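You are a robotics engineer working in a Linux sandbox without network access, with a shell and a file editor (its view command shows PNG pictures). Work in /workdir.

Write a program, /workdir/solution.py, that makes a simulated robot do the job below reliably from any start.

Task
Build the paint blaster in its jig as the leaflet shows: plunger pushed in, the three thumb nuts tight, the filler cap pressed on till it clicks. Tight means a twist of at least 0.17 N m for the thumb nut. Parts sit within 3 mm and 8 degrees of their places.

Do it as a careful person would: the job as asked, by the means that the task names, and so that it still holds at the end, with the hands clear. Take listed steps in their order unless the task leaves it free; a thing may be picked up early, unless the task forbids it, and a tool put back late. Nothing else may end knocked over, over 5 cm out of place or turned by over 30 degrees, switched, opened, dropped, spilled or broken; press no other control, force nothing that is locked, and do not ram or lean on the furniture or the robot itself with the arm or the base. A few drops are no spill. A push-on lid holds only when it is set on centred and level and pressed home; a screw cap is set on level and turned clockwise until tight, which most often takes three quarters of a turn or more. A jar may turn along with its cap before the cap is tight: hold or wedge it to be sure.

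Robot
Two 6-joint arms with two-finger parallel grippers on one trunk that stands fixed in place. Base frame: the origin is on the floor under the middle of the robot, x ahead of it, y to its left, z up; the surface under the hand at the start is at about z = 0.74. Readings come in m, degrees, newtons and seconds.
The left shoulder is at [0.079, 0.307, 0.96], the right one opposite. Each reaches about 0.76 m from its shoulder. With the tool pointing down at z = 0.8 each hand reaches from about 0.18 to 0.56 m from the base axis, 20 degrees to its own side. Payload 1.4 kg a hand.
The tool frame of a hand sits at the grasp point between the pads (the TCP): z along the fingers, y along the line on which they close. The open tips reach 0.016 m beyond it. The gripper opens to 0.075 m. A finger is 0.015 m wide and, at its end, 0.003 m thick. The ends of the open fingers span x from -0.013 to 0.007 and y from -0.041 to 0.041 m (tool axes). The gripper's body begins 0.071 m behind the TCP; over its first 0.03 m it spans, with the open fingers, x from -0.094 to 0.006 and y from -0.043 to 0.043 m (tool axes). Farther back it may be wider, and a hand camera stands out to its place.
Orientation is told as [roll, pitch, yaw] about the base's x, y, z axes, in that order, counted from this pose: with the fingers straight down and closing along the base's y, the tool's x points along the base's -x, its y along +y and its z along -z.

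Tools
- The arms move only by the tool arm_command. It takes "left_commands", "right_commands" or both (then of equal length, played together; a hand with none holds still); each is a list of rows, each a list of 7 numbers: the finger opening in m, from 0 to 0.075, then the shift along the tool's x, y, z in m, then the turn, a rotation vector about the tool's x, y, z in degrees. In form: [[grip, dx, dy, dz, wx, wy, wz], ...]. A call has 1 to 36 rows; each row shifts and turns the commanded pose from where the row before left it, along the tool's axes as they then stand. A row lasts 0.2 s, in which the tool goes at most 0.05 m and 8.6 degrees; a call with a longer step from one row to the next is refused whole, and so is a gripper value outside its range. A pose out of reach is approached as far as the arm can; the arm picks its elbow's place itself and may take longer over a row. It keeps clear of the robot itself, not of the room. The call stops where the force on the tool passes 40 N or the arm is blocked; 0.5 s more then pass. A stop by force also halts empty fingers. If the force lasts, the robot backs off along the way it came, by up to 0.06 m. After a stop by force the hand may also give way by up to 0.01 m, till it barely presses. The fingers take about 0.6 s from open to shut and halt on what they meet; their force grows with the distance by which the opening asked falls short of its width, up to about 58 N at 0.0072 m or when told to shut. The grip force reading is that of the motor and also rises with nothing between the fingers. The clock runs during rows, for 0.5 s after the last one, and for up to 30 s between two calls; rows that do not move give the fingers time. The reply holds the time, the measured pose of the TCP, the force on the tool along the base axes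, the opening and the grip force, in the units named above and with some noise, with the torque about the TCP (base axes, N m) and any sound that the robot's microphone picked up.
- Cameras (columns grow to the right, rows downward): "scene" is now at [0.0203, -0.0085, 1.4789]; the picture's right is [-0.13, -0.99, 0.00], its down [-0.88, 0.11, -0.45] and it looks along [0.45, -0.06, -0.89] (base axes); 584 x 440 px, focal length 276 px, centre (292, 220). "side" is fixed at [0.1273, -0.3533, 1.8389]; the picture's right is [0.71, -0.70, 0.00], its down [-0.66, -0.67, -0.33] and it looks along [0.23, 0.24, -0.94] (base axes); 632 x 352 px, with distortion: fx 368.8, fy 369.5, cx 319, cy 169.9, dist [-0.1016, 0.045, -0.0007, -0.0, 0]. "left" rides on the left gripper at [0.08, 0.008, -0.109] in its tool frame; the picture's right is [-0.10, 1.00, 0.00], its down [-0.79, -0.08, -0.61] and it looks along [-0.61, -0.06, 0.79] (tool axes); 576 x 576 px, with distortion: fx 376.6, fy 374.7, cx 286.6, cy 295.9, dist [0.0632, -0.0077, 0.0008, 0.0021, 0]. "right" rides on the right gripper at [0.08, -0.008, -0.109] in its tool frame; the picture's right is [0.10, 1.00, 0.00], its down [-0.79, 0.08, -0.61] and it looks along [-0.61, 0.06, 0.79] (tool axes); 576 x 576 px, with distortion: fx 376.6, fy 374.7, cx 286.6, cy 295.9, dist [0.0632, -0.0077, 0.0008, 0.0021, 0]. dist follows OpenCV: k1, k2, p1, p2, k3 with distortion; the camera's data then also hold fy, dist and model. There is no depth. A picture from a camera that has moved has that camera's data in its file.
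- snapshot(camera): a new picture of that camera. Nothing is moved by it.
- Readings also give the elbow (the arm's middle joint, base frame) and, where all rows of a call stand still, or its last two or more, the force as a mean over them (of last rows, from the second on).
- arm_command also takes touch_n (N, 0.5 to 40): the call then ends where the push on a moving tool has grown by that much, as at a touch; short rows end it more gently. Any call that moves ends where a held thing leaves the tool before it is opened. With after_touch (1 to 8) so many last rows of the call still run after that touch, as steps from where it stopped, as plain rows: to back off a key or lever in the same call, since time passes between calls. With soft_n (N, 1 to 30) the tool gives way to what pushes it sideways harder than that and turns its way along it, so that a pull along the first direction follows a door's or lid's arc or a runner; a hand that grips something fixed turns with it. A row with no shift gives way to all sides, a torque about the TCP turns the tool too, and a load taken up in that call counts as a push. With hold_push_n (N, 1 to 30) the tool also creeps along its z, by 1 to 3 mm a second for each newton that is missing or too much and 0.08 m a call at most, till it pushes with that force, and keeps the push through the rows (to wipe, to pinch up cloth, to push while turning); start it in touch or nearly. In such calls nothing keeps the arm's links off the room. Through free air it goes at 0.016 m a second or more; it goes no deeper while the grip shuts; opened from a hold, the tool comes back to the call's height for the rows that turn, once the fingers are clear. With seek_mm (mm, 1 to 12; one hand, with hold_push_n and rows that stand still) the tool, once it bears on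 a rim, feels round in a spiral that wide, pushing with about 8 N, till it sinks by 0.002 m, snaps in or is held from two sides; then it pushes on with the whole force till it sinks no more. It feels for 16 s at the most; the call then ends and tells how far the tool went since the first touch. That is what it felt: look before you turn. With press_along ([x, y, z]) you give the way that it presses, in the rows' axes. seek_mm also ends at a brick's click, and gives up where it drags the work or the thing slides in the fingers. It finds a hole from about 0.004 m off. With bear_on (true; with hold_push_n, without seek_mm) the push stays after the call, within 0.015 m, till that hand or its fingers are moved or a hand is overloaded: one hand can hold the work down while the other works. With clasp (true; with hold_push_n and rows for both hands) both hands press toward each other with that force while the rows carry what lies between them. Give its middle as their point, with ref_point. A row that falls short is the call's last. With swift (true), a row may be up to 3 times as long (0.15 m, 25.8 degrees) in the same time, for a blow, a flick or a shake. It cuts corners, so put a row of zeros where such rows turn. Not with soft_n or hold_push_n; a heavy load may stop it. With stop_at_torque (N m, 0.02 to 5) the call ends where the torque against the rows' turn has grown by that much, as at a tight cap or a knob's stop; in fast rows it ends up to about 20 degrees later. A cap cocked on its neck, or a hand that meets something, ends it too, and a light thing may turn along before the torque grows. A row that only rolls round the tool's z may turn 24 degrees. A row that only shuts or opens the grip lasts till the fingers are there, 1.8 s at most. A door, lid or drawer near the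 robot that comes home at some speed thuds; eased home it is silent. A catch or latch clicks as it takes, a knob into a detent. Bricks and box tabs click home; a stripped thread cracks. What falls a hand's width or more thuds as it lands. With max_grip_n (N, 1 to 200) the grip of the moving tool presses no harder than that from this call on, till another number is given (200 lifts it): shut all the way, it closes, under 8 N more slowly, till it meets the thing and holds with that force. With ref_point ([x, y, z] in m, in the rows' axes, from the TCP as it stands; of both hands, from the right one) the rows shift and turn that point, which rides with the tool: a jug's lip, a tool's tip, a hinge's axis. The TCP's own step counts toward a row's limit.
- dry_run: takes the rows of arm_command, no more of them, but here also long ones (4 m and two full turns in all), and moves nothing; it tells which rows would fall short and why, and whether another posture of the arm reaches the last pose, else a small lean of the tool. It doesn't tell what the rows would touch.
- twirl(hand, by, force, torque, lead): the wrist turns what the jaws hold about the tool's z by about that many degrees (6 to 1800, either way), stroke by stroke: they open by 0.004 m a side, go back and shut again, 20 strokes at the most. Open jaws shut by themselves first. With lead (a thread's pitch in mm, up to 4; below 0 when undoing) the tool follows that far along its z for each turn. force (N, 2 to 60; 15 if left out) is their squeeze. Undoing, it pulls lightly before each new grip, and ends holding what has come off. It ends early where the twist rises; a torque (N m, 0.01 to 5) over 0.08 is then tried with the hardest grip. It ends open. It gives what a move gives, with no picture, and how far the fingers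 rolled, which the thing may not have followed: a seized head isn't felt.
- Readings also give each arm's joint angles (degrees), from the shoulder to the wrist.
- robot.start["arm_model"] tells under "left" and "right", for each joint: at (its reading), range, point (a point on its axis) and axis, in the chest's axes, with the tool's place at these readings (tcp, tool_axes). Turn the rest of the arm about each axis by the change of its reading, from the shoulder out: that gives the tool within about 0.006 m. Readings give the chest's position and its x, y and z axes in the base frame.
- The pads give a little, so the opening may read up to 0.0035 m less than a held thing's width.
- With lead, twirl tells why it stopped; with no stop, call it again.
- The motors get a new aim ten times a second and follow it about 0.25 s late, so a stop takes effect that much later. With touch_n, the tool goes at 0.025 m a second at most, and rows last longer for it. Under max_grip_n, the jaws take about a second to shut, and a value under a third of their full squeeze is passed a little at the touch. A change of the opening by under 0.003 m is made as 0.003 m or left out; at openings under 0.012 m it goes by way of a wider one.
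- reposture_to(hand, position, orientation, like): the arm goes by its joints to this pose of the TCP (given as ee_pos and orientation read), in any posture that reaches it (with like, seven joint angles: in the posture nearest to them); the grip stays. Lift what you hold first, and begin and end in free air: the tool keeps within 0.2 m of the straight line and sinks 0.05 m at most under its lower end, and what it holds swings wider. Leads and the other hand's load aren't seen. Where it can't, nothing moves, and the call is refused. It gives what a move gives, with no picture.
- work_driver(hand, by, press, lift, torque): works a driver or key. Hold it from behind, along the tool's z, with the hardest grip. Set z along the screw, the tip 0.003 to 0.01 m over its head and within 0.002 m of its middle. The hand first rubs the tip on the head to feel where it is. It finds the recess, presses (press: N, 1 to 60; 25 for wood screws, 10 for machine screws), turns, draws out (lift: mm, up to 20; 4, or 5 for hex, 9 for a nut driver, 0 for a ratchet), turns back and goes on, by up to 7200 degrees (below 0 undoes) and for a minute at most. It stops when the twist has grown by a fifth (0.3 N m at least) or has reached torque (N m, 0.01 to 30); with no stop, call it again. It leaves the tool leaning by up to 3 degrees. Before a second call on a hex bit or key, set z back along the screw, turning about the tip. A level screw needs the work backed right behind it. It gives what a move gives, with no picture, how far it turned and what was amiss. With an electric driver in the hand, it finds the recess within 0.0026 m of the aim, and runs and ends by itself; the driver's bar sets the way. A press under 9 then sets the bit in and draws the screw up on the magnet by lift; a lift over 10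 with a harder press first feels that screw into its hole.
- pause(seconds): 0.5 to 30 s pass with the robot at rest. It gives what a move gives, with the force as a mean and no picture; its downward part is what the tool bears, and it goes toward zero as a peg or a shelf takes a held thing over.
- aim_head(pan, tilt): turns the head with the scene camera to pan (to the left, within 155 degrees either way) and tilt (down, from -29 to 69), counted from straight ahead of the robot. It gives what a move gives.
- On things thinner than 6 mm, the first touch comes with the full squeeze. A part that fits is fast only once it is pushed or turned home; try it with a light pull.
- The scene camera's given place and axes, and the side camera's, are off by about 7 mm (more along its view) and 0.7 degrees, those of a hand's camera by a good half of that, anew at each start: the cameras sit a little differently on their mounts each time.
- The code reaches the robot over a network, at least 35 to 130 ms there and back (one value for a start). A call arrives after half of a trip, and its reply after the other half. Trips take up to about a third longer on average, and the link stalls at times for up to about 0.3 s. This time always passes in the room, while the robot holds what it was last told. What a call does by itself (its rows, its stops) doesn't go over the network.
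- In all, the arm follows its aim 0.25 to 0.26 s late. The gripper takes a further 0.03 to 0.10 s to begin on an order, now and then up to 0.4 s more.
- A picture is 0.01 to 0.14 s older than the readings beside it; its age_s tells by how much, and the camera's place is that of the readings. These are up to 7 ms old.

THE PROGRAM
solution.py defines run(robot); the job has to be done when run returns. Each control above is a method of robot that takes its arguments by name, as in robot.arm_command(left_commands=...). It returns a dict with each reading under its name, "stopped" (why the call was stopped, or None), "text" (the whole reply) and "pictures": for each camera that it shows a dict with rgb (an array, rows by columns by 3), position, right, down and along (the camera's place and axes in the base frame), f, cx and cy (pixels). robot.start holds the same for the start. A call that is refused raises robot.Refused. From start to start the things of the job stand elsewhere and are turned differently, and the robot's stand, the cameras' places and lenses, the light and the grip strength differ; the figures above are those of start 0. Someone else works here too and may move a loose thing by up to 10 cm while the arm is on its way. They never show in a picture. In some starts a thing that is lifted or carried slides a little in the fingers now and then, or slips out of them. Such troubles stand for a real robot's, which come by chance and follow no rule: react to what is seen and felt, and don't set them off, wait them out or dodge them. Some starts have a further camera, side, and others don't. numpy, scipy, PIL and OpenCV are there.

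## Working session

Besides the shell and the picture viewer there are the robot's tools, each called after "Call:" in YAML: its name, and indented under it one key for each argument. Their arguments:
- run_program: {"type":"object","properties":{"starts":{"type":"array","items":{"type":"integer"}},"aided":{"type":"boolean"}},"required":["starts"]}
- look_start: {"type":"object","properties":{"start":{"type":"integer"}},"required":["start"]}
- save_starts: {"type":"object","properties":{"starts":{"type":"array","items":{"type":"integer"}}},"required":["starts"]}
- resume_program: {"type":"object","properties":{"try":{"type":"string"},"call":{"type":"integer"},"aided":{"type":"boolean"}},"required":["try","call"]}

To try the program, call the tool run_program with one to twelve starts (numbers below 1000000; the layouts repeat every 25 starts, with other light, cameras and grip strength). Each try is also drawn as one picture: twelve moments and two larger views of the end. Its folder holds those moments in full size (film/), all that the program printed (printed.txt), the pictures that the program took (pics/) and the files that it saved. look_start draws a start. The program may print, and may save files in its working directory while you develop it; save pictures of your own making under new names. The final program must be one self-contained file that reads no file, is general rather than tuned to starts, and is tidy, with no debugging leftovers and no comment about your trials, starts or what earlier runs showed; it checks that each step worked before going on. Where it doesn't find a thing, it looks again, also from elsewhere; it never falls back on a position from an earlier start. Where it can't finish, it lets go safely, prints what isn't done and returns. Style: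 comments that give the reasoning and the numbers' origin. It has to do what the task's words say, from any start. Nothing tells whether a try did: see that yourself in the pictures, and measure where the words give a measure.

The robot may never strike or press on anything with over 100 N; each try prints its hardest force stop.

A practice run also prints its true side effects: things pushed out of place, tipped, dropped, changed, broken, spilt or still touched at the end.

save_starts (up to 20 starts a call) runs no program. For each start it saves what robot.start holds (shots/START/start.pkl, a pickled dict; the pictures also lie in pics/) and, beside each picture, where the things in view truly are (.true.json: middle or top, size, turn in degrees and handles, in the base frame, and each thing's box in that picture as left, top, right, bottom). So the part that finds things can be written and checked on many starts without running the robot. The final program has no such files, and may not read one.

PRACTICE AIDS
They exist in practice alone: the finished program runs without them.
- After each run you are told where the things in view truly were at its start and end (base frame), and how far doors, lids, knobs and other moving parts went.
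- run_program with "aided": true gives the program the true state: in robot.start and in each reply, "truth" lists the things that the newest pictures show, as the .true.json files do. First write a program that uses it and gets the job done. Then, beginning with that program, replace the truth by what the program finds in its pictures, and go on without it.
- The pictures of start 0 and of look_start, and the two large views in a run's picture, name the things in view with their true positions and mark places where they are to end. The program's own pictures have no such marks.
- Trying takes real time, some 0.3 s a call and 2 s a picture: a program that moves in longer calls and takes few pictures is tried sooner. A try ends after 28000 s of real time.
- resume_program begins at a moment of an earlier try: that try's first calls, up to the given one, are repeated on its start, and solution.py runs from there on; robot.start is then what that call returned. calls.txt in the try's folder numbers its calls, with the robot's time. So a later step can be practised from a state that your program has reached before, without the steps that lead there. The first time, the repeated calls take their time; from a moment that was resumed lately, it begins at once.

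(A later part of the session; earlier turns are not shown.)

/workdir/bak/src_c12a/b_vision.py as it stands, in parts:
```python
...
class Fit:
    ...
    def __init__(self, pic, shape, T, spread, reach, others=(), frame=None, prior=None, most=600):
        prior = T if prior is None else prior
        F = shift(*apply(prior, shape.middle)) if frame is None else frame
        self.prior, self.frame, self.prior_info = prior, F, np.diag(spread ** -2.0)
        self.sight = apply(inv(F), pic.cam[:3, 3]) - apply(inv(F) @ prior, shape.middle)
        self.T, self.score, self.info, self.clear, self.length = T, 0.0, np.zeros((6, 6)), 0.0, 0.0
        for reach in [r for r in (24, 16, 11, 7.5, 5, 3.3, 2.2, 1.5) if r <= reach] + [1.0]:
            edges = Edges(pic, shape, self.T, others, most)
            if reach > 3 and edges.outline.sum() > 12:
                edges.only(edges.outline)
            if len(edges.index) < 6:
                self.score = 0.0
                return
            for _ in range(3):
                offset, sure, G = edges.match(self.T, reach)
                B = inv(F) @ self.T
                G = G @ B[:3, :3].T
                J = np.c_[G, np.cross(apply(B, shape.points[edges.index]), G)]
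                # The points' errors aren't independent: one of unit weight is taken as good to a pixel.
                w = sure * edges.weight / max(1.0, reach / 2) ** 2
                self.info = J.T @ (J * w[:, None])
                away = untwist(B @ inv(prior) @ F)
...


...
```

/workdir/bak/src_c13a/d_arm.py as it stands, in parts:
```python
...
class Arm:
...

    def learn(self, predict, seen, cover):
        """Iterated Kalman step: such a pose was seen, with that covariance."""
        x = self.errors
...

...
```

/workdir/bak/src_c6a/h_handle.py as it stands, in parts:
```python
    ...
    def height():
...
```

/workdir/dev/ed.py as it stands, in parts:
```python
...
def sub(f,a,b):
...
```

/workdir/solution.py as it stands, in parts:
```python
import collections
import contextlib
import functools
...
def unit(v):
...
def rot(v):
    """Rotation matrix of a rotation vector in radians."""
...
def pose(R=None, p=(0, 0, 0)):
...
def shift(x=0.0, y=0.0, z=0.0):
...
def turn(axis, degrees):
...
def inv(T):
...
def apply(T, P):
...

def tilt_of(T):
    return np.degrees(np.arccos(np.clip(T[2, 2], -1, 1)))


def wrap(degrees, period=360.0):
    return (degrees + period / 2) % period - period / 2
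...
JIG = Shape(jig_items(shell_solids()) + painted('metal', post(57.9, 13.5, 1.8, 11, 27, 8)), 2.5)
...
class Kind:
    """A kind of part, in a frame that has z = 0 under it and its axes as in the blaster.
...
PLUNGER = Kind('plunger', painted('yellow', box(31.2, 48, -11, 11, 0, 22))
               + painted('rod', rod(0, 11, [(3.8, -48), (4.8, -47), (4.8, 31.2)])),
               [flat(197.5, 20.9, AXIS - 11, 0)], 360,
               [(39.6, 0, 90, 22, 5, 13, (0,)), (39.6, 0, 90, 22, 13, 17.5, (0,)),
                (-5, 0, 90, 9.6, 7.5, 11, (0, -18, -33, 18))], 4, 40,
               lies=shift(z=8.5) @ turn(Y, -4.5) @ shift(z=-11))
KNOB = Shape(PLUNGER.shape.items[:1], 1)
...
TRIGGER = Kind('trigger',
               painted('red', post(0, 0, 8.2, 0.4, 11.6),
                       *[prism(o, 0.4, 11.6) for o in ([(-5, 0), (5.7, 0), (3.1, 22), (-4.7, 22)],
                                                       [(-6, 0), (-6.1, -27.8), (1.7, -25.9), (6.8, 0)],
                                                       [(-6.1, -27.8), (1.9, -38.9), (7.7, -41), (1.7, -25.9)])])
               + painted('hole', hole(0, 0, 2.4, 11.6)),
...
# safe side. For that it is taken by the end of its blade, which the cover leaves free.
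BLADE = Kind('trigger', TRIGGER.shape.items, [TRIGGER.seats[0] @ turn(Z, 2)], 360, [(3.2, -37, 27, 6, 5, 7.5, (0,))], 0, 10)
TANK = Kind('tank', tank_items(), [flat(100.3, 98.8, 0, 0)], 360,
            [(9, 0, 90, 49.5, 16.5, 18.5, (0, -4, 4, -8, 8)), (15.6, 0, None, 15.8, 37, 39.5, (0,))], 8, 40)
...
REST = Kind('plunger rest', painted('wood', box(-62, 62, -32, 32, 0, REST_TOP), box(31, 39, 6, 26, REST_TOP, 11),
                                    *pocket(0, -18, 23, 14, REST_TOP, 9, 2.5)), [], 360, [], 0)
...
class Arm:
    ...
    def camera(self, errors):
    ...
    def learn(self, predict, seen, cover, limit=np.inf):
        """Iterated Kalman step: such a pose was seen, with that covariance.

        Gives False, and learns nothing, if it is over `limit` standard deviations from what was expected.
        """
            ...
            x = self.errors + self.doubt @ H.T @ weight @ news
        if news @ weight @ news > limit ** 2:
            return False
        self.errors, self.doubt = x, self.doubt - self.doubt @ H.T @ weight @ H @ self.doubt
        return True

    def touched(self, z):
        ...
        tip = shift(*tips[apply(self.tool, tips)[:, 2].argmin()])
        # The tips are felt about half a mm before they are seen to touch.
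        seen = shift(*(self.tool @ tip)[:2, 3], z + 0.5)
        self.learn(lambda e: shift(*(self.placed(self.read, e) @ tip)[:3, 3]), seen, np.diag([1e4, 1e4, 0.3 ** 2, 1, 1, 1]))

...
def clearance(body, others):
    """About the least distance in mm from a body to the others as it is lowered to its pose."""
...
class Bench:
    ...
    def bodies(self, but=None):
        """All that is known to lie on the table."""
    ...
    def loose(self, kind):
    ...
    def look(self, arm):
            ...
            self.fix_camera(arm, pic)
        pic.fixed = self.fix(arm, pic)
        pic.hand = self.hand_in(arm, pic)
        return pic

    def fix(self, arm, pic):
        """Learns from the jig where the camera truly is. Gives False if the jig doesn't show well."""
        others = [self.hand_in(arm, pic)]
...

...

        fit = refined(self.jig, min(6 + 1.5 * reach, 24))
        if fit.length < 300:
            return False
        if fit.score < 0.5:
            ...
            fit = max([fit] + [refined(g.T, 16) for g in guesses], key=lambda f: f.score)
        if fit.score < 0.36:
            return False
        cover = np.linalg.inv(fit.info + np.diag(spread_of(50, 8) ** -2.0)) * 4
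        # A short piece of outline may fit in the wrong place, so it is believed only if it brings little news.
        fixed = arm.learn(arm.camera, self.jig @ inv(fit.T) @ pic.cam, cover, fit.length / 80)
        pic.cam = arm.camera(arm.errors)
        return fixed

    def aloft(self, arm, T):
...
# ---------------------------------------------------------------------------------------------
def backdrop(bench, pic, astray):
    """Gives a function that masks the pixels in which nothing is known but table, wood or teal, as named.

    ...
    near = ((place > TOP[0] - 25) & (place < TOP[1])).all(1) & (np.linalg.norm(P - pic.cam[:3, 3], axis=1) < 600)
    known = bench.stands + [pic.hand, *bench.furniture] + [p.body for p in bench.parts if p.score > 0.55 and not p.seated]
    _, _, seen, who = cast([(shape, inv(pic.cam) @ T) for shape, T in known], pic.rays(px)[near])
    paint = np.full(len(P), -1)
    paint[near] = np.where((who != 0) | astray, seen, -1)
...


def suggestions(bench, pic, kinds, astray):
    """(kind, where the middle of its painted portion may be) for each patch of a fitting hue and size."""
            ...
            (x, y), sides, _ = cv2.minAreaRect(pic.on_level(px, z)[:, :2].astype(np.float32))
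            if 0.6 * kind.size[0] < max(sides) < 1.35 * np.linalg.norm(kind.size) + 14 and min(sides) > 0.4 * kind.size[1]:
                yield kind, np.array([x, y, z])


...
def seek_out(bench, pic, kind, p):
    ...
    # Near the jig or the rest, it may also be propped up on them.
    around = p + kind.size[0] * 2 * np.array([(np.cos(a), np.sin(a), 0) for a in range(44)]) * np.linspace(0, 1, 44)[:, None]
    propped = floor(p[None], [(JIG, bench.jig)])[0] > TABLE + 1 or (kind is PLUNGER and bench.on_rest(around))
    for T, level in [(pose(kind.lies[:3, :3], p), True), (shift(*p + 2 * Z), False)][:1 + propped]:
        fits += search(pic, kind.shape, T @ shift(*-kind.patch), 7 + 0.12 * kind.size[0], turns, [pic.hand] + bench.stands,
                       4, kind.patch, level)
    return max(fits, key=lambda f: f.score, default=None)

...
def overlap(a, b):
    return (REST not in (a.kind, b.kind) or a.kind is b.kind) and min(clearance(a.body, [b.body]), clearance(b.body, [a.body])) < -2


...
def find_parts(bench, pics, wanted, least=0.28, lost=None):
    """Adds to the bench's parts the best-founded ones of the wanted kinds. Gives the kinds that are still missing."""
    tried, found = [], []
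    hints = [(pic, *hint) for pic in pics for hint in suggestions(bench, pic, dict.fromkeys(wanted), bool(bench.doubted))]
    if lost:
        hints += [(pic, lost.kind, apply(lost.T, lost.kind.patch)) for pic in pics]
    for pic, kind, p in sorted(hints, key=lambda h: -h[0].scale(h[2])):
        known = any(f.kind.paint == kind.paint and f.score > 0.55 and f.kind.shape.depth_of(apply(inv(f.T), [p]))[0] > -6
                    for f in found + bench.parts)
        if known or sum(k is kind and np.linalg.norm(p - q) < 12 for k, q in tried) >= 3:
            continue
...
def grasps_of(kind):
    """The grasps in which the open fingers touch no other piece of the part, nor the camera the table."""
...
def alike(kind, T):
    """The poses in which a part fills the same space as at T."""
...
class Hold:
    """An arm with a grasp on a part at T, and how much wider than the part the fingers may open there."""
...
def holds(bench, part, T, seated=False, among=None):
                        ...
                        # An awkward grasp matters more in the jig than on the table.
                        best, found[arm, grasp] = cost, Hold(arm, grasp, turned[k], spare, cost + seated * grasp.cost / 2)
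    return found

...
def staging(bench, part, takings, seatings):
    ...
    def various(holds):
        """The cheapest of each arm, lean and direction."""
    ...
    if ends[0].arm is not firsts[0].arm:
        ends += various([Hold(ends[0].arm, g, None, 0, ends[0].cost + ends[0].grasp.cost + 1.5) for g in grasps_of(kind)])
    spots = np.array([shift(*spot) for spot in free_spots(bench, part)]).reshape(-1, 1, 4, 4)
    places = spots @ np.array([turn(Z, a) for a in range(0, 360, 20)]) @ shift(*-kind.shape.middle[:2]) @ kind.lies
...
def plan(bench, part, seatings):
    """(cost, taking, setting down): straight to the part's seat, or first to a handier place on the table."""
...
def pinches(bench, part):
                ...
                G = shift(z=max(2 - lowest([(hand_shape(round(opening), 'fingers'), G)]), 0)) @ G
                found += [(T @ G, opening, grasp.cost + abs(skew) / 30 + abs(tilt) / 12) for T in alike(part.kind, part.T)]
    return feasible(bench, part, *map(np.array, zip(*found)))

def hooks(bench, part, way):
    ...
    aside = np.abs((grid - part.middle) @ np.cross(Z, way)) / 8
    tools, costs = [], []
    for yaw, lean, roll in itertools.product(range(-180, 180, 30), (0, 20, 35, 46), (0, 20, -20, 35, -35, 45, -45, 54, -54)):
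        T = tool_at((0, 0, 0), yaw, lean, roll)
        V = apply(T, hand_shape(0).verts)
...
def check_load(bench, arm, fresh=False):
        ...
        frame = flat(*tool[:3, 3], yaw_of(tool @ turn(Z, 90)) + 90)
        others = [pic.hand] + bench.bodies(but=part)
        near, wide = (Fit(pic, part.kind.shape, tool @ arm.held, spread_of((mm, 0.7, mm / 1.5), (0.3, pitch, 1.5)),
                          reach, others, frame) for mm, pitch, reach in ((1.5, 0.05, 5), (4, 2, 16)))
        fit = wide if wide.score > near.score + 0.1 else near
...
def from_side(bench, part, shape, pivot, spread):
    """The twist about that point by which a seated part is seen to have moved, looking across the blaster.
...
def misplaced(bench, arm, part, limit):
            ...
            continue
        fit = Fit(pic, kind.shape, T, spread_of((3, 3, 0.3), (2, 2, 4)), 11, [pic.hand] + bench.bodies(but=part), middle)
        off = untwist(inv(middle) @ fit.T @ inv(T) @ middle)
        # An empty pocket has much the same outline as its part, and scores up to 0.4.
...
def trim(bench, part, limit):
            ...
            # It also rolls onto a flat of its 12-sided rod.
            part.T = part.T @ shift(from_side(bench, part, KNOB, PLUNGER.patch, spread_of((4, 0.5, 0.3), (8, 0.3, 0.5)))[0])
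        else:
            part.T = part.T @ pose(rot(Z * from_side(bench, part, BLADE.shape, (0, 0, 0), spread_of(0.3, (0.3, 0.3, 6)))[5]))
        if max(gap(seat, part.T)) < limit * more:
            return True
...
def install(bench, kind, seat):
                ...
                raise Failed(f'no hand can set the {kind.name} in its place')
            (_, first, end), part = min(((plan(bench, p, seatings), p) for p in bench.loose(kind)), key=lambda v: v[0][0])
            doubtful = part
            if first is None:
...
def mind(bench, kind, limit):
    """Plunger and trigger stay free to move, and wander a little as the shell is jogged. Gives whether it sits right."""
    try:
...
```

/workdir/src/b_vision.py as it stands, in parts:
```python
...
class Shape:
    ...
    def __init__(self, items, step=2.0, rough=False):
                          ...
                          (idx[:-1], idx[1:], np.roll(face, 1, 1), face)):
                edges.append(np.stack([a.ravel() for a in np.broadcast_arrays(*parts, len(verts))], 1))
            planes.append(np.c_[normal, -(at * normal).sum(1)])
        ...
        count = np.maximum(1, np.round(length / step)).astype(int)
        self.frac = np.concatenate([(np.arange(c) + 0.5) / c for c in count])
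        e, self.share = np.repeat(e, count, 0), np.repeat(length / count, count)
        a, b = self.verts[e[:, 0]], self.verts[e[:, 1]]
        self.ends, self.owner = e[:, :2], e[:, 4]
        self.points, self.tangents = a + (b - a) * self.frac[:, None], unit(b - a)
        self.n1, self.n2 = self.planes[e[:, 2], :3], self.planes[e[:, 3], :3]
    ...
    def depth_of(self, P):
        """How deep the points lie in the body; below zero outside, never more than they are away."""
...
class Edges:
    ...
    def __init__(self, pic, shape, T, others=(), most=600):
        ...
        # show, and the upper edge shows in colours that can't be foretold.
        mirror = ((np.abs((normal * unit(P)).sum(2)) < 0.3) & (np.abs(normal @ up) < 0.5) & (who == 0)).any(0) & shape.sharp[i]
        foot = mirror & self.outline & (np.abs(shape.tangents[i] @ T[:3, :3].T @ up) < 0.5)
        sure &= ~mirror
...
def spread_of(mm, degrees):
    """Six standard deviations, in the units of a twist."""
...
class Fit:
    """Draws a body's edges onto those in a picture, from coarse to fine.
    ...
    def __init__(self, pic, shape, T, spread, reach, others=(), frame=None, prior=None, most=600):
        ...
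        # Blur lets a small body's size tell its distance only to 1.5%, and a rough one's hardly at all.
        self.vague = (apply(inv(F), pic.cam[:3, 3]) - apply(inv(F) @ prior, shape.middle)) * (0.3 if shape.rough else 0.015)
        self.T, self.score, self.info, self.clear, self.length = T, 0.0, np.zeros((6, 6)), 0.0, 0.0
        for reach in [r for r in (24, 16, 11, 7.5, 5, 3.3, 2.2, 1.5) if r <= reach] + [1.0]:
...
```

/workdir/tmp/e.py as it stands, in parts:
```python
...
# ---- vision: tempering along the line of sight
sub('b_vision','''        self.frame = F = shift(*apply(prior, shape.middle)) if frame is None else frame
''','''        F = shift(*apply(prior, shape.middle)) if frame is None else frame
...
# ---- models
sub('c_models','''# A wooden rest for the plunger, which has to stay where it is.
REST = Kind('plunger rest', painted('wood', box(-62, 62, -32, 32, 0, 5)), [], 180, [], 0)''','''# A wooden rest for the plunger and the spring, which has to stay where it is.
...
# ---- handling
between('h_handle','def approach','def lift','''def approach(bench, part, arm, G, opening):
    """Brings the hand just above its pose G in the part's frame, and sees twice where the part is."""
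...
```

```bash
cd /workdir/dev; grep -l "tilt_of\|\.owner" *.py; ./R <<'E'
from ed import *
sub('b_vision',"""        mirror = ((np.abs((normal * unit(P)).sum(2)) < 0.3) & (np.abs(normal @ up) < 0.5) & (who == 0)).any(0) & shape.sharp[i]
""","""        grazed = (np.abs((normal * unit(P)).sum(2)) < 0.3) & (np.abs(normal @ up) < 0.5) & (who == 0)
        mirror = grazed.any(0) & shape.sharp[i]
""")
sub('b_vision',"""        self.vague = (apply(inv(F), pic.cam[:3, 3]) - apply(inv(F) @ prior, shape.middle)) * (0.3 if shape.rough else 0.015)
""","""        sight = apply(inv(F), pic.cam[:3, 3]) - apply(inv(F) @ prior, shape.middle)
        self.vague = sight * (0.3 if shape.rough else 0.015)
""")
sub('b_vision',"np.broadcast_arrays(*parts, len(verts))], 1))","parts], 1))")
sub('b_vision',"        self.ends, self.owner = e[:, :2], e[:, 4]\n","        self.ends = e[:, :2]  # dev\n")
sub('b_vision',"""        self.frac = np.concatenate([(np.arange(c) + 0.5) / c for c in count])
""","""        along = np.concatenate([(np.arange(c) + 0.5) / c for c in count])
        self.frac = along  # dev
""")
sub('b_vision',"a + (b - a) * self.frac[:, None]","a + (b - a) * along[:, None]")
sub('c_models',"""BLADE = Kind('trigger', TRIGGER.shape.items, [TRIGGER.seats[0] @ turn(Z, 2)], 360, [(3.2, -37, 27, 6, 5, 7.5, (0,))], 0, 10)""",
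"""BLADE = Kind('trigger', TRIGGER.shape.items, [TRIGGER.seats[0] @ turn(Z, 2)], 360,
             [(3.2, -37, 27, 6, 5, 7.5, (0,))], 0, 10)""")
sub('d_arm',"""        # The tips are felt about half a mm before they are seen to touch.
        seen = shift(*(self.tool @ tip)[:2, 3], z + 0.5)
""","""        # The tips are felt about half a mm before they are seen to touch. A touch tells nothing but the height.
        seen, cover = shift(*(self.tool @ tip)[:2, 3], z + 0.5), np.diag([1e4, 1e4, 0.3 ** 2, 1, 1, 1])
""")
sub('d_arm',"seen, np.diag([1e4, 1e4, 0.3 ** 2, 1, 1, 1]))","seen, cover)")
sub('f_find',"""    known = bench.stands + [pic.hand, *bench.furniture] + [p.body for p in bench.parts if p.score > 0.55 and not p.seated]
""","""    known = bench.stands + [pic.hand, *bench.furniture]
    known += [p.body for p in bench.parts if p.score > SURE and not p.seated]
""")
sub('f_find',"""def backdrop(""","""SURE = 0.55         # true outlines mostly score over this; splashes, print and shadows stay under 0.45


def backdrop(""")
sub('f_find',"""            if 0.6 * kind.size[0] < max(sides) < 1.35 * np.linalg.norm(kind.size) + 14 and min(sides) > 0.4 * kind.size[1]:
""","""            # Seen aslant, a patch takes in the part's sides, too; a neighbour may hide some of it.
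            longest = 1.35 * np.linalg.norm(kind.size) + 14
            if 0.6 * kind.size[0] < max(sides) < longest and min(sides) > 0.4 * kind.size[1]:
""")
sub('f_find',"""    around = p + kind.size[0] * 2 * np.array([(np.cos(a), np.sin(a), 0) for a in range(44)]) * np.linspace(0, 1, 44)[:, None]
""","""    around = p + [2 * kind.size[0] * a / 43 * np.array([np.cos(a), np.sin(a), 0]) for a in range(44)]
""")
sub('f_find',"""turns, [pic.hand] + bench.stands,
                       4, kind.patch, level)""","""turns,
                       [pic.hand] + bench.stands, 4, kind.patch, level)""")
sub('f_find',"""    return (REST not in (a.kind, b.kind) or a.kind is b.kind) and min(clearance(a.body, [b.body]), clearance(b.body, [a.body])) < -2
""","""    """+'"""'+"""Whether two parts are in each other's way. Anything may lie on the rest."""+'"""'+"""
    apart = (a.kind is REST) != (b.kind is REST)
    return not apart and min(clearance(a.body, [b.body]), clearance(b.body, [a.body])) < -2
""")
sub('f_find',"""    tried, found = [], []
    hints = [(pic, *hint) for pic in pics for hint in suggestions(bench, pic, dict.fromkeys(wanted), bool(bench.doubted))]
""","""    tried, found, kinds = [], [], dict.fromkeys(wanted)
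    hints = [(pic, *hint) for pic in pics for hint in suggestions(bench, pic, kinds, bool(bench.doubted))]
""")
sub('f_find',"""        known = any(f.kind.paint == kind.paint and f.score > 0.55 and f.kind.shape.depth_of(apply(inv(f.T), [p]))[0] > -6
                    for f in found + bench.parts)
""","""        known = any(f.kind.shape.depth_of(apply(inv(f.T), [p]))[0] > -6
                    for f in found + bench.parts if f.kind.paint == kind.paint and f.score > SURE)
""")
sub('g_plan',"""                        best, found[arm, grasp] = cost, Hold(arm, grasp, turned[k], spare, cost + seated * grasp.cost / 2)
""","""                        found[arm, grasp] = Hold(arm, grasp, turned[k], spare, cost + seated * grasp.cost / 2)
                        best = cost
""")
sub('g_plan',"""        ends += various([Hold(ends[0].arm, g, None, 0, ends[0].cost + ends[0].grasp.cost + 1.5) for g in grasps_of(kind)])
""","""        cost = ends[0].cost + ends[0].grasp.cost + 1.5
        ends += various([Hold(ends[0].arm, grasp, None, 0, cost) for grasp in grasps_of(kind)])
""")
sub('g_plan',"""                found += [(T @ G, opening, grasp.cost + abs(skew) / 30 + abs(tilt) / 12) for T in alike(part.kind, part.T)]
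""","""                cost = grasp.cost + abs(skew) / 30 + abs(tilt) / 12
                found += [(T @ G, opening, cost) for T in alike(part.kind, part.T)]
""")
sub('g_plan',"""    tools, costs = [], []
    for yaw, lean, roll in itertools.product(range(-180, 180, 30), (0, 20, 35, 46), (0, 20, -20, 35, -35, 45, -45, 54, -54)):
""","""    tools, costs, rolls = [], [], (0, 20, -20, 35, -35, 45, -45, 54, -54)
    for yaw, lean, roll in itertools.product(range(-180, 180, 30), (0, 20, 35, 46), rolls):
""")
sub('h_handle',"""        fit = Fit(pic, kind.shape, T, spread_of((3, 3, 0.3), (2, 2, 4)), 11, [pic.hand] + bench.bodies(but=part), middle)
""","""        others = [pic.hand] + bench.bodies(but=part)
        fit = Fit(pic, kind.shape, T, spread_of((3, 3, 0.3), (2, 2, 4)), 11, others, middle)
""")
sub('h_handle',"""            part.T = part.T @ shift(from_side(bench, part, KNOB, PLUNGER.patch, spread_of((4, 0.5, 0.3), (8, 0.3, 0.5)))[0])
""","""            moved = from_side(bench, part, KNOB, PLUNGER.patch, spread_of((4, 0.5, 0.3), (8, 0.3, 0.5)))
            part.T = part.T @ shift(moved[0])
""")
sub('h_handle',"""            part.T = part.T @ pose(rot(Z * from_side(bench, part, BLADE.shape, (0, 0, 0), spread_of(0.3, (0.3, 0.3, 6)))[5]))
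""","""            moved = from_side(bench, part, BLADE.shape, (0, 0, 0), spread_of(0.3, (0.3, 0.3, 6)))
            part.T = part.T @ turn(Z, np.degrees(moved[5]))
""")
sub('i_job',"""            (_, first, end), part = min(((plan(bench, p, seatings), p) for p in bench.loose(kind)), key=lambda v: v[0][0])
""","""            plans = [(*plan(bench, part, seatings), part) for part in bench.loose(kind)]
            _, first, end, part = min(plans, key=lambda p: p[0])
""")
sub('i_job','"""Plunger and trigger stay free to move, and wander a little as the shell is jogged. Gives whether it sits right."""','"""Plunger and trigger stay free, and wander a little as the shell is jogged. Gives whether it sits right."""')
sub('a_geom','''def tilt_of(T):
    return np.degrees(np.arccos(np.clip(T[2, 2], -1, 1)))


''','')
sub('e_bench',"        pic.fixed = self.fix(arm, pic)\n","        self.fix(arm, pic)\n")
sub('e_bench','''where the camera truly is. Gives False if the jig doesn't show well."""''','''where the camera truly is, if the jig shows well enough."""
        pic.fixed = False  # dev''')
sub('e_bench',"""        if fit.length < 300:
            return False""","""        if fit.length < 300:
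            return""")
sub('e_bench',"""        if fit.score < 0.36:
            return False""","""        if fit.score < 0.36:
            return""")
sub('e_bench',"""        fixed = arm.learn(arm.camera, self.jig @ inv(fit.T) @ pic.cam, cover, fit.length / 80)
        pic.cam = arm.camera(arm.errors)
        return fixed
""","""        arm.learn(arm.camera, self.jig @ inv(fit.T) @ pic.cam, cover, fit.length / 80)
        pic.fixed = True  # dev
        pic.cam = arm.camera(arm.errors)
""")
sub('d_arm','''        Gives False, and learns nothing, if it is over `limit` standard deviations from what was expected.''','''        Nothing is learned if it is over `limit` standard deviations from what was expected.''')
sub('d_arm','''        if news @ weight @ news > limit ** 2:
            return False
        self.errors, self.doubt = x, self.doubt - self.doubt @ H.T @ weight @ H @ self.doubt
        return True
''','''        if news @ weight @ news <= limit ** 2:
            self.errors, self.doubt = x, self.doubt - self.doubt @ H.T @ weight @ H @ self.doubt
        return news @ weight @ news <= limit ** 2  # dev
''')
sub('a_geom','import collections\n','''"""Builds the paint blaster in its jig, in the leaflet's order.

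The arms' readings are off by up to a few cm at the finger tips, and the parts fit to about a mm. So
each arm learns its errors from pictures of the jig, the parts are found by laying models of their
outlines over the hand cameras' pictures, and the last mm of each fit is felt for. Every step is
checked by sight, feel or sound, and what has moved, slipped or missed is sought and tried again.
"""
import collections
''')
E
cat >> lib.py <<'E'
def tilt_of(T): return np.degrees(np.arccos(np.clip(T[2, 2], -1, 1)))
E
sed -n 44,48p ../src/b_vision.py; python build.py final; awk 'length>120{print length": "NR}' ../solution.py; cd ..; python -c "
import solution as s, numpy as np
print(len(s.JIG.points), len(s.grasps_of(s.NUT)))
import importlib.util,glob
g={}
for f in sorted(glob.glob('bak/src_c13c/*.py')): exec(open(f).read(),g)
print(np.abs(g['JIG'].points-s.JIG.points).max(), np.abs(g['JIG'].n1-s.JIG.n1).max(),np.abs(g['TANK'].shape.n2-s.TANK.shape.n2).max())
"
```

```text
cmp.py
old_vision.py
            side = np.cross(nxt[1:] - solid[:-1], solid[1:] - nxt[:-1]).reshape(-1, 3)
            caps = [np.cross(solid[r] - mid, nxt[r] - mid).sum(0) for r in (0, -1)]
            at = np.vstack([((solid[1:] + nxt[:-1]) / 2).reshape(-1, 3), solid[0].mean(0), solid[-1].mean(0)])
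            normal = unit(np.vstack([side] + caps))
            normal *= np.where(((at - mid) * normal).sum(1) < 0, -1, 1)[:, None]
7020 9
0.0 0.0 0.0
```

```bash
cd /workdir; cp -r src bak/src_c14a; cp solution.py bak/final_c14a.py; grep -c "" solution.py; grep -n "open(\|pickle\|# dev\|truth" solution.py
```

```text
2271
```

Call:
run_program:
  starts: [202,203,201,210,213,211,219,222]

```text
start 202: the program ran to its end; ended at 1548 s after 617 calls; force stops 0; side effects: none; picture: runs/032_start202/film.png
truly, at the start (base frame, m): pump cylinder middle [0.6, -0.335, 0.754], turned 72.0 degrees; blaster plunger middle [0.594, 0.433, 0.75], turned -95.0 degrees; valve block middle [0.444, -0.454, 0.753], turned 97.0 degrees; blaster barrel middle [0.488, -0.302, 0.748], turned 6.0 degrees; nozzle middle [0.352, -0.375, 0.749], turned -126.0 degrees; blaster trigger middle [0.418, -0.264, 0.746], turned -164.0 degrees; trigger spring middle [0.509, 0.146, 0.746], turned -169.0 degrees; air chamber middle [0.455, -0.374, 0.753], turned -59.0 degrees; blaster tank middle [0.598, 0.181, 0.761], turned -156.0 degrees; blaster cover middle [0.396, 0.302, 0.754], turned -103.0 degrees; filler cap middle [0.359, -0.263, 0.746], turned -113.0 degrees; thumb nut middle [0.344, 0.139, 0.745], turned -11.0 degrees; thumb nut middle [0.311, -0.051, 0.745], turned -37.0 degrees; thumb nut middle [0.346, -0.137, 0.745], turned 109.0 degrees; studded blaster shell middle [0.475, -0.034, 0.771], turned -90.0 degrees
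truly, at the end (base frame, m): pump cylinder middle [0.5, -0.081, 0.765], turned -90.0 degrees; blaster plunger middle [0.5, -0.126, 0.765], turned -91.0 degrees; valve block middle [0.515, -0.021, 0.763], turned -91.0 degrees; blaster barrel middle [0.531, -0.076, 0.765], turned 90.0 degrees; nozzle middle [0.531, -0.143, 0.765], turned -90.0 degrees; blaster trigger middle [0.485, 0.013, 0.765], turned -91.0 degrees; trigger spring middle [0.511, 0.033, 0.765], turned -91.0 degrees; air chamber middle [0.45, 0.054, 0.764], turned -103.0 degrees; blaster tank middle [0.574, -0.031, 0.769], turned -91.0 degrees; blaster cover middle [0.476, -0.033, 0.779], turned -91.0 degrees; filler cap middle [0.578, -0.046, 0.788], turned -82.0 degrees; thumb nut middle [0.535, 0.053, 0.788], turned -50.0 degrees; thumb nut middle [0.415, 0.062, 0.788], turned -83.0 degrees; thumb nut middle [0.513, -0.136, 0.788], turned 151.0 degrees
The blaster is built.

start 203: the program ran to its end; ended at 1495 s after 619 calls; force stops 0; side effects: none; picture: runs/032_start203/film.png
truly, at the start (base frame, m): pump cylinder middle [0.647, -0.144, 0.754], turned 158.0 degrees; blaster plunger middle [0.725, 0.449, 0.749], turned 109.0 degrees; valve block middle [0.607, -0.334, 0.753], turned 121.0 degrees; blaster barrel middle [0.501, -0.291, 0.748], turned -148.0 degrees; nozzle middle [0.333, -0.1, 0.749], turned 129.0 degrees; blaster trigger middle [0.548, -0.125, 0.746], turned -161.0 degrees; trigger spring middle [0.542, 0.291, 0.746], turned 136.0 degrees; air chamber middle [0.47, -0.151, 0.753], turned 49.0 degrees; blaster tank middle [0.659, 0.294, 0.761], turned -93.0 degrees; blaster cover middle [0.425, 0.403, 0.754], turned 91.0 degrees;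 filler cap middle [0.351, -0.18, 0.746], turned -96.0 degrees; thumb nut middle [0.336, 0.125, 0.745], turned -83.0 degrees; thumb nut middle [0.344, 0.06, 0.745], turned -108.0 degrees; thumb nut middle [0.447, -0.099, 0.745], turned 173.0 degrees; studded blaster shell middle [0.475, 0.117, 0.771], turned -90.0 degrees
truly, at the end (base frame, m): pump cylinder middle [0.501, 0.068, 0.765], turned -90.0 degrees; blaster plunger middle [0.501, 0.022, 0.765], turned -91.0 degrees; valve block middle [0.515, 0.128, 0.763], turned -90.0 degrees; blaster barrel middle [0.532, 0.072, 0.765], turned 90.0 degrees; nozzle middle [0.532, 0.006, 0.765], turned -90.0 degrees; blaster trigger middle [0.485, 0.162, 0.765], turned -95.0 degrees; trigger spring middle [0.511, 0.182, 0.765], turned 90.0 degrees; air chamber middle [0.45, 0.203, 0.764], turned 77.0 degrees; blaster tank middle [0.574, 0.119, 0.769], turned -91.0 degrees; blaster cover middle [0.476, 0.117, 0.779], turned -90.0 degrees; filler cap middle [0.579, 0.104, 0.788], turned -80.0 degrees; thumb nut middle [0.535, 0.202, 0.788], turned -52.0 degrees; thumb nut middle [0.415, 0.211, 0.788], turned -108.0 degrees; thumb nut middle [0.513, 0.014, 0.788], turned 177.0 degrees; plunger rest middle [0.6, 0.465, 0.745], turned -90.0 degrees
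The blaster is built.

start 201: the program ran to its end; ended at 1384 s after 597 calls; force stops 0; side effects: none; picture: runs/032_start201/film.png
truly, at the start (base frame, m): pump cylinder middle [0.39, -0.368, 0.754], turned -8.0 degrees; blaster plunger middle [0.512, 0.405, 0.749], turned -14.0 degrees; valve block middle [0.498, -0.49, 0.753], turned 121.0 degrees; blaster barrel middle [0.319, -0.425, 0.748], turned 166.0 degrees; nozzle middle [0.24, -0.283, 0.749], turned 74.0 degrees; blaster trigger middle [0.616, -0.312, 0.746], turned -14.0 degrees; trigger spring middle [0.409, 0.353, 0.746], turned -115.0 degrees; air chamber middle [0.536, -0.303, 0.753], turned -172.0 degrees; blaster tank middle [0.488, 0.118, 0.761], turned 153.0 degrees; blaster cover middle [0.303, 0.196, 0.754], turned 91.0 degrees; filler cap middle [0.369, -0.287, 0.746], turned -104.0 degrees; thumb nut middle [0.551, -0.238, 0.745], turned -101.0 degrees; thumb nut middle [0.376, -0.48, 0.745], turned 137.0 degrees; thumb nut middle [0.475, -0.423, 0.745], turned -131.0 degrees; studded blaster shell middle [0.375, -0.084, 0.771], turned -90.0 degrees; plunger rest middle [0.5, 0.265, 0.745], turned -90.0 degrees
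truly, at the end (base frame, m): pump cylinder middle [0.4, -0.133, 0.765], turned -90.0 degrees; blaster plunger middle [0.4, -0.18, 0.765], turned -90.0 degrees; valve block middle [0.415, -0.072, 0.763], turned -90.0 degrees; blaster barrel middle [0.432, -0.128, 0.765], turned -91.0 degrees; nozzle middle [0.431, -0.195, 0.765], turned -90.0 degrees; blaster trigger middle [0.385, -0.038, 0.765], turned -93.0 degrees; trigger spring middle [0.411, -0.019, 0.765], turned -91.0 degrees; air chamber middle [0.349, 0.003, 0.764], turned -103.0 degrees; blaster tank middle [0.474, -0.081, 0.769], turned -90.0 degrees; blaster cover middle [0.376, -0.084, 0.779], turned -90.0 degrees; filler cap middle [0.479, -0.096, 0.788], turned -12.0 degrees; thumb nut middle [0.413, -0.186, 0.788], turned -150.0 degrees; thumb nut middle [0.435, 0.002, 0.788], turned -168.0 degrees; thumb nut middle [0.315, 0.011, 0.788], turned -84.0 degrees; plunger rest middle [0.5, 0.265, 0.745], turned -90.0 degrees
The blaster is built.

start 210: the program ran to its end; ended at 1585 s after 652 calls; force stops 0; side effects: none; picture: runs/032_start210/film.png
truly, at the start (base frame, m): pump cylinder middle [0.359, -0.241, 0.754], turned 5.0 degrees; blaster plunger middle [0.63, 0.322, 0.749], turned -54.0 degrees; valve block middle [0.479, -0.32, 0.753], turned 117.0 degrees; blaster barrel middle [0.265, -0.21, 0.748], turned -44.0 degrees; nozzle middle [0.268, -0.311, 0.749], turned -77.0 degrees; blaster trigger middle [0.477, -0.151, 0.746], turned 85.0 degrees; trigger spring middle [0.525, 0.269, 0.746], turned -58.0 degrees; air chamber middle [0.597, -0.088, 0.753], turned -178.0 degrees; blaster tank middle [0.243, 0.176, 0.761], turned -101.0 degrees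; blaster cover middle [0.278, 0.37, 0.754], turned -88.0 degrees; filler cap middle [0.56, -0.193, 0.746], turned -83.0 degrees; thumb nut middle [0.571, 0.038, 0.745], turned 138.0 degrees; thumb nut middle [0.222, -0.018, 0.745], turned 160.0 degrees; thumb nut middle [0.282, -0.402, 0.745], turned 129.0 degrees; studded blaster shell middle [0.375, 0.067, 0.771], turned -90.0 degrees; plunger rest middle [0.5, 0.415, 0.745], turned -90.0 degrees
truly, at the end (base frame, m): pump cylinder middle [0.4, 0.018, 0.765], turned -90.0 degrees; blaster plunger middle [0.401, -0.029, 0.765], turned -89.0 degrees; valve block middle [0.415, 0.078, 0.763], turned -90.0 degrees; blaster barrel middle [0.431, 0.023, 0.765], turned -90.0 degrees; nozzle middle [0.431, -0.044, 0.765], turned -90.0 degrees; blaster trigger middle [0.385, 0.112, 0.765], turned -92.0 degrees; trigger spring middle [0.411, 0.132, 0.765], turned -90.0 degrees; air chamber middle [0.35, 0.154, 0.764], turned -103.0 degrees; blaster tank middle [0.474, 0.069, 0.769], turned -91.0 degrees; blaster cover middle [0.376, 0.067, 0.779], turned -90.0 degrees; filler cap middle [0.479, 0.054, 0.788], turned -23.0 degrees; thumb nut middle [0.435, 0.153, 0.788], turned 137.0 degrees; thumb nut middle [0.315, 0.162, 0.788], turned 40.0 degrees; thumb nut middle [0.413, -0.036, 0.788], turned 133.0 degrees; plunger rest middle [0.5, 0.415, 0.745], turned -90.0 degrees
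barrel: the barrel is not where it was; trying again
cover: the cover is not where it was; trying again
The blaster is built.

start 213: the program ran to its end; ended at 1252 s after 520 calls; force stops 0; side effects: none; picture: runs/032_start213/film.png
truly, at the start (base frame, m): pump cylinder middle [0.403, -0.362, 0.754], turned 110.0 degrees; blaster plunger middle [0.561, 0.262, 0.749], turned -85.0 degrees; valve block middle [0.578, -0.181, 0.753], turned 136.0 degrees; blaster barrel middle [0.226, -0.29, 0.748], turned -133.0 degrees; nozzle middle [0.485, -0.207, 0.749], turned -100.0 degrees; blaster trigger middle [0.294, -0.26, 0.746], turned 180.0 degrees; trigger spring middle [0.442, 0.249, 0.746], turned -97.0 degrees; air chamber middle [0.253, -0.021, 0.753], turned -119.0 degrees; blaster tank middle [0.571, 0.131, 0.761], turned 155.0 degrees; blaster cover middle [0.288, 0.412, 0.754], turned -115.0 degrees; filler cap middle [0.386, -0.159, 0.746], turned -28.0 degrees; thumb nut middle [0.571, 0.027, 0.745], turned -149.0 degrees; thumb nut middle [0.398, -0.239, 0.745], turned -64.0 degrees; thumb nut middle [0.267, -0.158, 0.745], turned -144.0 degrees; plunger rest middle [0.5, 0.415, 0.745], turned -90.0 degrees; studded blaster shell middle [0.375, 0.066, 0.771], turned -90.0 degrees
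truly, at the end (base frame, m): pump cylinder middle [0.401, 0.018, 0.765], turned -91.0 degrees; blaster plunger middle [0.4, -0.028, 0.765], turned -90.0 degrees; valve block middle [0.415, 0.078, 0.763], turned -91.0 degrees; blaster barrel middle [0.431, 0.022, 0.765], turned -90.0 degrees; nozzle middle [0.432, -0.044, 0.765], turned -90.0 degrees; blaster trigger middle [0.384, 0.112, 0.765], turned -91.0 degrees; trigger spring middle [0.411, 0.132, 0.765], turned -90.0 degrees; air chamber middle [0.35, 0.153, 0.764], turned 77.0 degrees; blaster tank middle [0.473, 0.069, 0.769], turned -91.0 degrees; blaster cover middle [0.375, 0.066, 0.779], turned -90.0 degrees; filler cap middle [0.478, 0.054, 0.788], turned -60.0 degrees; thumb nut middle [0.314, 0.161, 0.788], turned 145.0 degrees; thumb nut middle [0.413, -0.036, 0.788], turned -6.0 degrees; thumb nut middle [0.434, 0.153, 0.788], turned -69.0 degrees; plunger rest middle [0.5, 0.415, 0.745], turned -90.0 degrees
The blaster is built.

start 211: the program ran to its end; ended at 1609 s after 627 calls; force stops 0; side effects: none; picture: runs/032_start211/film.png
truly, at the start (base frame, m): pump cylinder middle [0.595, -0.155, 0.754], turned -99.0 degrees; blaster plunger middle [0.504, 0.224, 0.749], turned 93.0 degrees; valve block middle [0.504, -0.204, 0.753], turned 125.0 degrees; blaster barrel middle [0.649, -0.27, 0.748], turned -87.0 degrees; nozzle middle [0.384, -0.222, 0.749], turned -168.0 degrees; blaster trigger middle [0.377, -0.352, 0.746], turned 64.0 degrees; trigger spring middle [0.607, 0.252, 0.746], turned -36.0 degrees; air chamber middle [0.565, -0.332, 0.753], turned 46.0 degrees; blaster tank middle [0.591, 0.168, 0.761], turned -112.0 degrees; blaster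 cover middle [0.345, 0.318, 0.754], turned -98.0 degrees; filler cap middle [0.48, -0.305, 0.746], turned 19.0 degrees; thumb nut middle [0.288, -0.169, 0.745], turned -69.0 degrees; thumb nut middle [0.321, -0.296, 0.745], turned 157.0 degrees; thumb nut middle [0.409, -0.277, 0.745], turned -54.0 degrees; studded blaster shell middle [0.425, 0.017, 0.771], turned -90.0 degrees; plunger rest middle [0.55, 0.365, 0.745], turned -90.0 degrees
truly, at the end (base frame, m): pump cylinder middle [0.451, -0.031, 0.765], turned -90.0 degrees; blaster plunger middle [0.45, -0.078, 0.765], turned -90.0 degrees; valve block middle [0.465, 0.029, 0.763], turned -90.0 degrees; blaster barrel middle [0.481, -0.027, 0.765], turned 90.0 degrees; nozzle middle [0.481, -0.093, 0.765], turned -90.0 degrees; blaster trigger middle [0.435, 0.063, 0.765], turned -90.0 degrees; air chamber middle [0.399, 0.104, 0.764], turned 77.0 degrees; blaster tank middle [0.524, 0.02, 0.769], turned -91.0 degrees; blaster cover middle [0.425, 0.018, 0.779], turned -90.0 degrees; filler cap middle [0.528, 0.004, 0.788], turned 105.0 degrees; thumb nut middle [0.485, 0.103, 0.788], turned -125.0 degrees; thumb nut middle [0.365, 0.112, 0.788], turned 146.0 degrees; thumb nut middle [0.463, -0.086, 0.788], turned -1.0 degrees; plunger rest middle [0.55, 0.365, 0.745], turned -90.0 degrees
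cover: the cover does not go down in its place; trying again
The blaster is built.

start 219: the program ran to its end; ended at 1643 s after 693 calls; force stops 0; side effects: none; picture: runs/032_start219/film.png
truly, at the start (base frame, m): pump cylinder middle [0.591, -0.107, 0.754], turned -37.0 degrees; blaster plunger middle [0.719, 0.419, 0.749], turned -38.0 degrees; valve block middle [0.363, -0.201, 0.753], turned -129.0 degrees; blaster barrel middle [0.298, -0.28, 0.748], turned -162.0 degrees; nozzle middle [0.485, -0.269, 0.749], turned -85.0 degrees; blaster trigger middle [0.291, 0.059, 0.746], turned -27.0 degrees; trigger spring middle [0.515, 0.306, 0.746], turned 68.0 degrees; air chamber middle [0.582, 0.09, 0.753], turned 19.0 degrees; blaster tank middle [0.369, 0.327, 0.761], turned -105.0 degrees; blaster cover middle [0.407, 0.559, 0.754], turned 89.0 degrees; filler cap middle [0.399, -0.139, 0.746], turned -171.0 degrees; thumb nut middle [0.315, -0.071, 0.745], turned -133.0 degrees; thumb nut middle [0.588, -0.343, 0.745], turned 104.0 degrees; thumb nut middle [0.445, -0.184, 0.745], turned -175.0 degrees; studded blaster shell middle [0.425, 0.117, 0.771], turned -90.0 degrees
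truly, at the end (base frame, m): pump cylinder middle [0.451, 0.069, 0.765], turned -90.0 degrees; blaster plunger middle [0.451, 0.024, 0.765], turned -90.0 degrees; valve block middle [0.464, 0.129, 0.763], turned -90.0 degrees; blaster barrel middle [0.481, 0.074, 0.765], turned -90.0 degrees; nozzle middle [0.482, 0.007, 0.765], turned -89.0 degrees; blaster trigger middle [0.434, 0.163, 0.765], turned -92.0 degrees; trigger spring middle [0.46, 0.183, 0.765], turned 90.0 degrees; air chamber middle [0.399, 0.204, 0.764], turned 77.0 degrees; blaster tank middle [0.523, 0.121, 0.769], turned -90.0 degrees; blaster cover middle [0.425, 0.117, 0.779], turned -90.0 degrees; filler cap middle [0.528, 0.106, 0.788], turned 170.0 degrees; thumb nut middle [0.484, 0.204, 0.788], turned -104.0 degrees; thumb nut middle [0.364, 0.212, 0.788], turned 174.0 degrees; thumb nut middle [0.464, 0.015, 0.788], turned -96.0 degrees; plunger rest middle [0.55, 0.465, 0.745], turned -90.0 degrees
valve block: stopped in row 8 (left hand): the held thing left the tool; the commanded pose is now the measured one; trying again
plunger: the plunger is beyond this grasp; trying again
plunger: the plunger is beyond this grasp; trying again
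cover: the cover does not go down in its place; trying again
The blaster is built.

start 222: the program ran to its end; ended at 1763 s after 739 calls; force stops 0; side effects: none; picture: runs/032_start222/film.png
truly, at the start (base frame, m): pump cylinder middle [0.764, -0.224, 0.754], turned 160.0 degrees; blaster plunger middle [0.726, 0.398, 0.749], turned -171.0 degrees; valve block middle [0.439, -0.317, 0.753], turned -164.0 degrees; blaster barrel middle [0.528, -0.135, 0.748], turned 78.0 degrees; nozzle middle [0.659, 0.013, 0.749], turned -87.0 degrees; blaster trigger middle [0.334, -0.063, 0.746], turned 68.0 degrees; trigger spring middle [0.539, 0.46, 0.746], turned -1.0 degrees; air chamber middle [0.645, -0.1, 0.753], turned 136.0 degrees; blaster tank middle [0.621, 0.316, 0.761], turned 84.0 degrees; blaster cover middle [0.398, 0.45, 0.754], turned -99.0 degrees; filler cap middle [0.449, -0.252, 0.746], turned -72.0 degrees; thumb nut middle [0.317, -0.195, 0.745], turned -61.0 degrees; thumb nut middle [0.554, -0.25, 0.745], turned -118.0 degrees; thumb nut middle [0.404, -0.134, 0.745], turned -52.0 degrees; studded blaster shell middle [0.475, 0.117, 0.771], turned -90.0 degrees
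truly, at the end (base frame, m): pump cylinder middle [0.501, 0.067, 0.765], turned -90.0 degrees; blaster plunger middle [0.501, 0.021, 0.765], turned -90.0 degrees; valve block middle [0.515, 0.128, 0.763], turned -90.0 degrees; blaster barrel middle [0.532, 0.073, 0.765], turned -90.0 degrees; nozzle middle [0.532, 0.006, 0.765], turned -90.0 degrees; blaster trigger middle [0.485, 0.162, 0.765], turned -90.0 degrees; air chamber middle [0.45, 0.203, 0.764], turned 77.0 degrees; blaster tank middle [0.574, 0.119, 0.769], turned -91.0 degrees; blaster cover middle [0.476, 0.116, 0.779], turned -90.0 degrees; filler cap middle [0.579, 0.104, 0.788], turned -47.0 degrees; thumb nut middle [0.514, 0.014, 0.788], turned -17.0 degrees; thumb nut middle [0.415, 0.211, 0.788], turned -69.0 degrees; thumb nut middle [0.535, 0.203, 0.788], turned 22.0 degrees; plunger rest middle [0.6, 0.465, 0.745], turned -90.0 degrees
pump cylinder: the fingers came down on the pump cylinder; trying again
nozzle: the nozzle does not go down in its place; trying again
The blaster is built.
```

```bash
cd /workdir; ls runs/032_start211 runs/032_start211/film; ls runs/032_start211/pics | wc -l; head -5 runs/032_start211/calls.txt; cat dev/fin.py; cmp solution.py bak/final_c14a.py && echo same
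```

```text
runs/032_start211:
calls.txt
film
film.png
pics
printed.txt
solution.py

runs/032_start211/film:
00_0s.png
01_34s.png
02_93s.png
03_169s.png
04_267s.png
05_369s.png
06_569s.png
07_789s.png
08_974s.png
09_1142s.png
10_1411s.png
11_1609s.png
302
1 3.5 s arm_command
2 6.5 s arm_command
3 6.7 s snapshot
4 12.4 s arm_command
5 12.5 s snapshot
"""fin.py run...: the last true pose of each part against its place (aided runs)"""
import sys,glob,pickle,re,numpy as np
PLACE={'pump cylinder':(152.1,20.5,17),'blaster plunger':(197.5,20.5,17),'valve block':(91.4,34.9,15),'blaster barrel':(147.3,51.5,17),'nozzle':(214.3,51.5,17),'blaster trigger':(58.7,4,17),'trigger spring':(37.9,30,17),'air chamber':(17,-31.2,16),'blaster tank':(100.4,93.3,21),'blaster cover':(103.5,-5.3,31),'filler cap':(116,98.5,51)}
for r in sys.argv[1:]:
  for run in sorted(glob.glob(f'/workdir/runs/{r}*')):
    L=[l for l in pickle.load(open(run+'/log.pkl','rb')) if l[0]=='call' and l[4].get('truth')]
    S=[np.array(x['centre'])*1000 for l in L for x in l[4]['truth'] if 'shell' in x['name']]
    if not S: continue
    S=S[0]; last={}
    for l in L:
        for x in l[4]['truth']: last[x['name']]=l[1],x
    o=[]
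    for n,p in PLACE.items():
        if n not in last: continue
        c,x=last[n]; d=np.array([S[1]+103.5-x['centre'][1]*1000,x['centre'][0]*1000-S[0]-5,x['centre'][2]*1000-748])-p
        if np.linalg.norm(d)<30: o.append(f"{n.split()[-1][:5]}@{c}({d[0]:.0f},{d[1]:.0f},{d[2]:.0f} y{(x['yaw']+90+13*('air' in n)+90)%180-90:.0f} t{x['tilt']:.0f})")
    print(run.split('/')[-1],' '.join(o).replace('-0,','0,').replace('-0 ','0 '))
same
```

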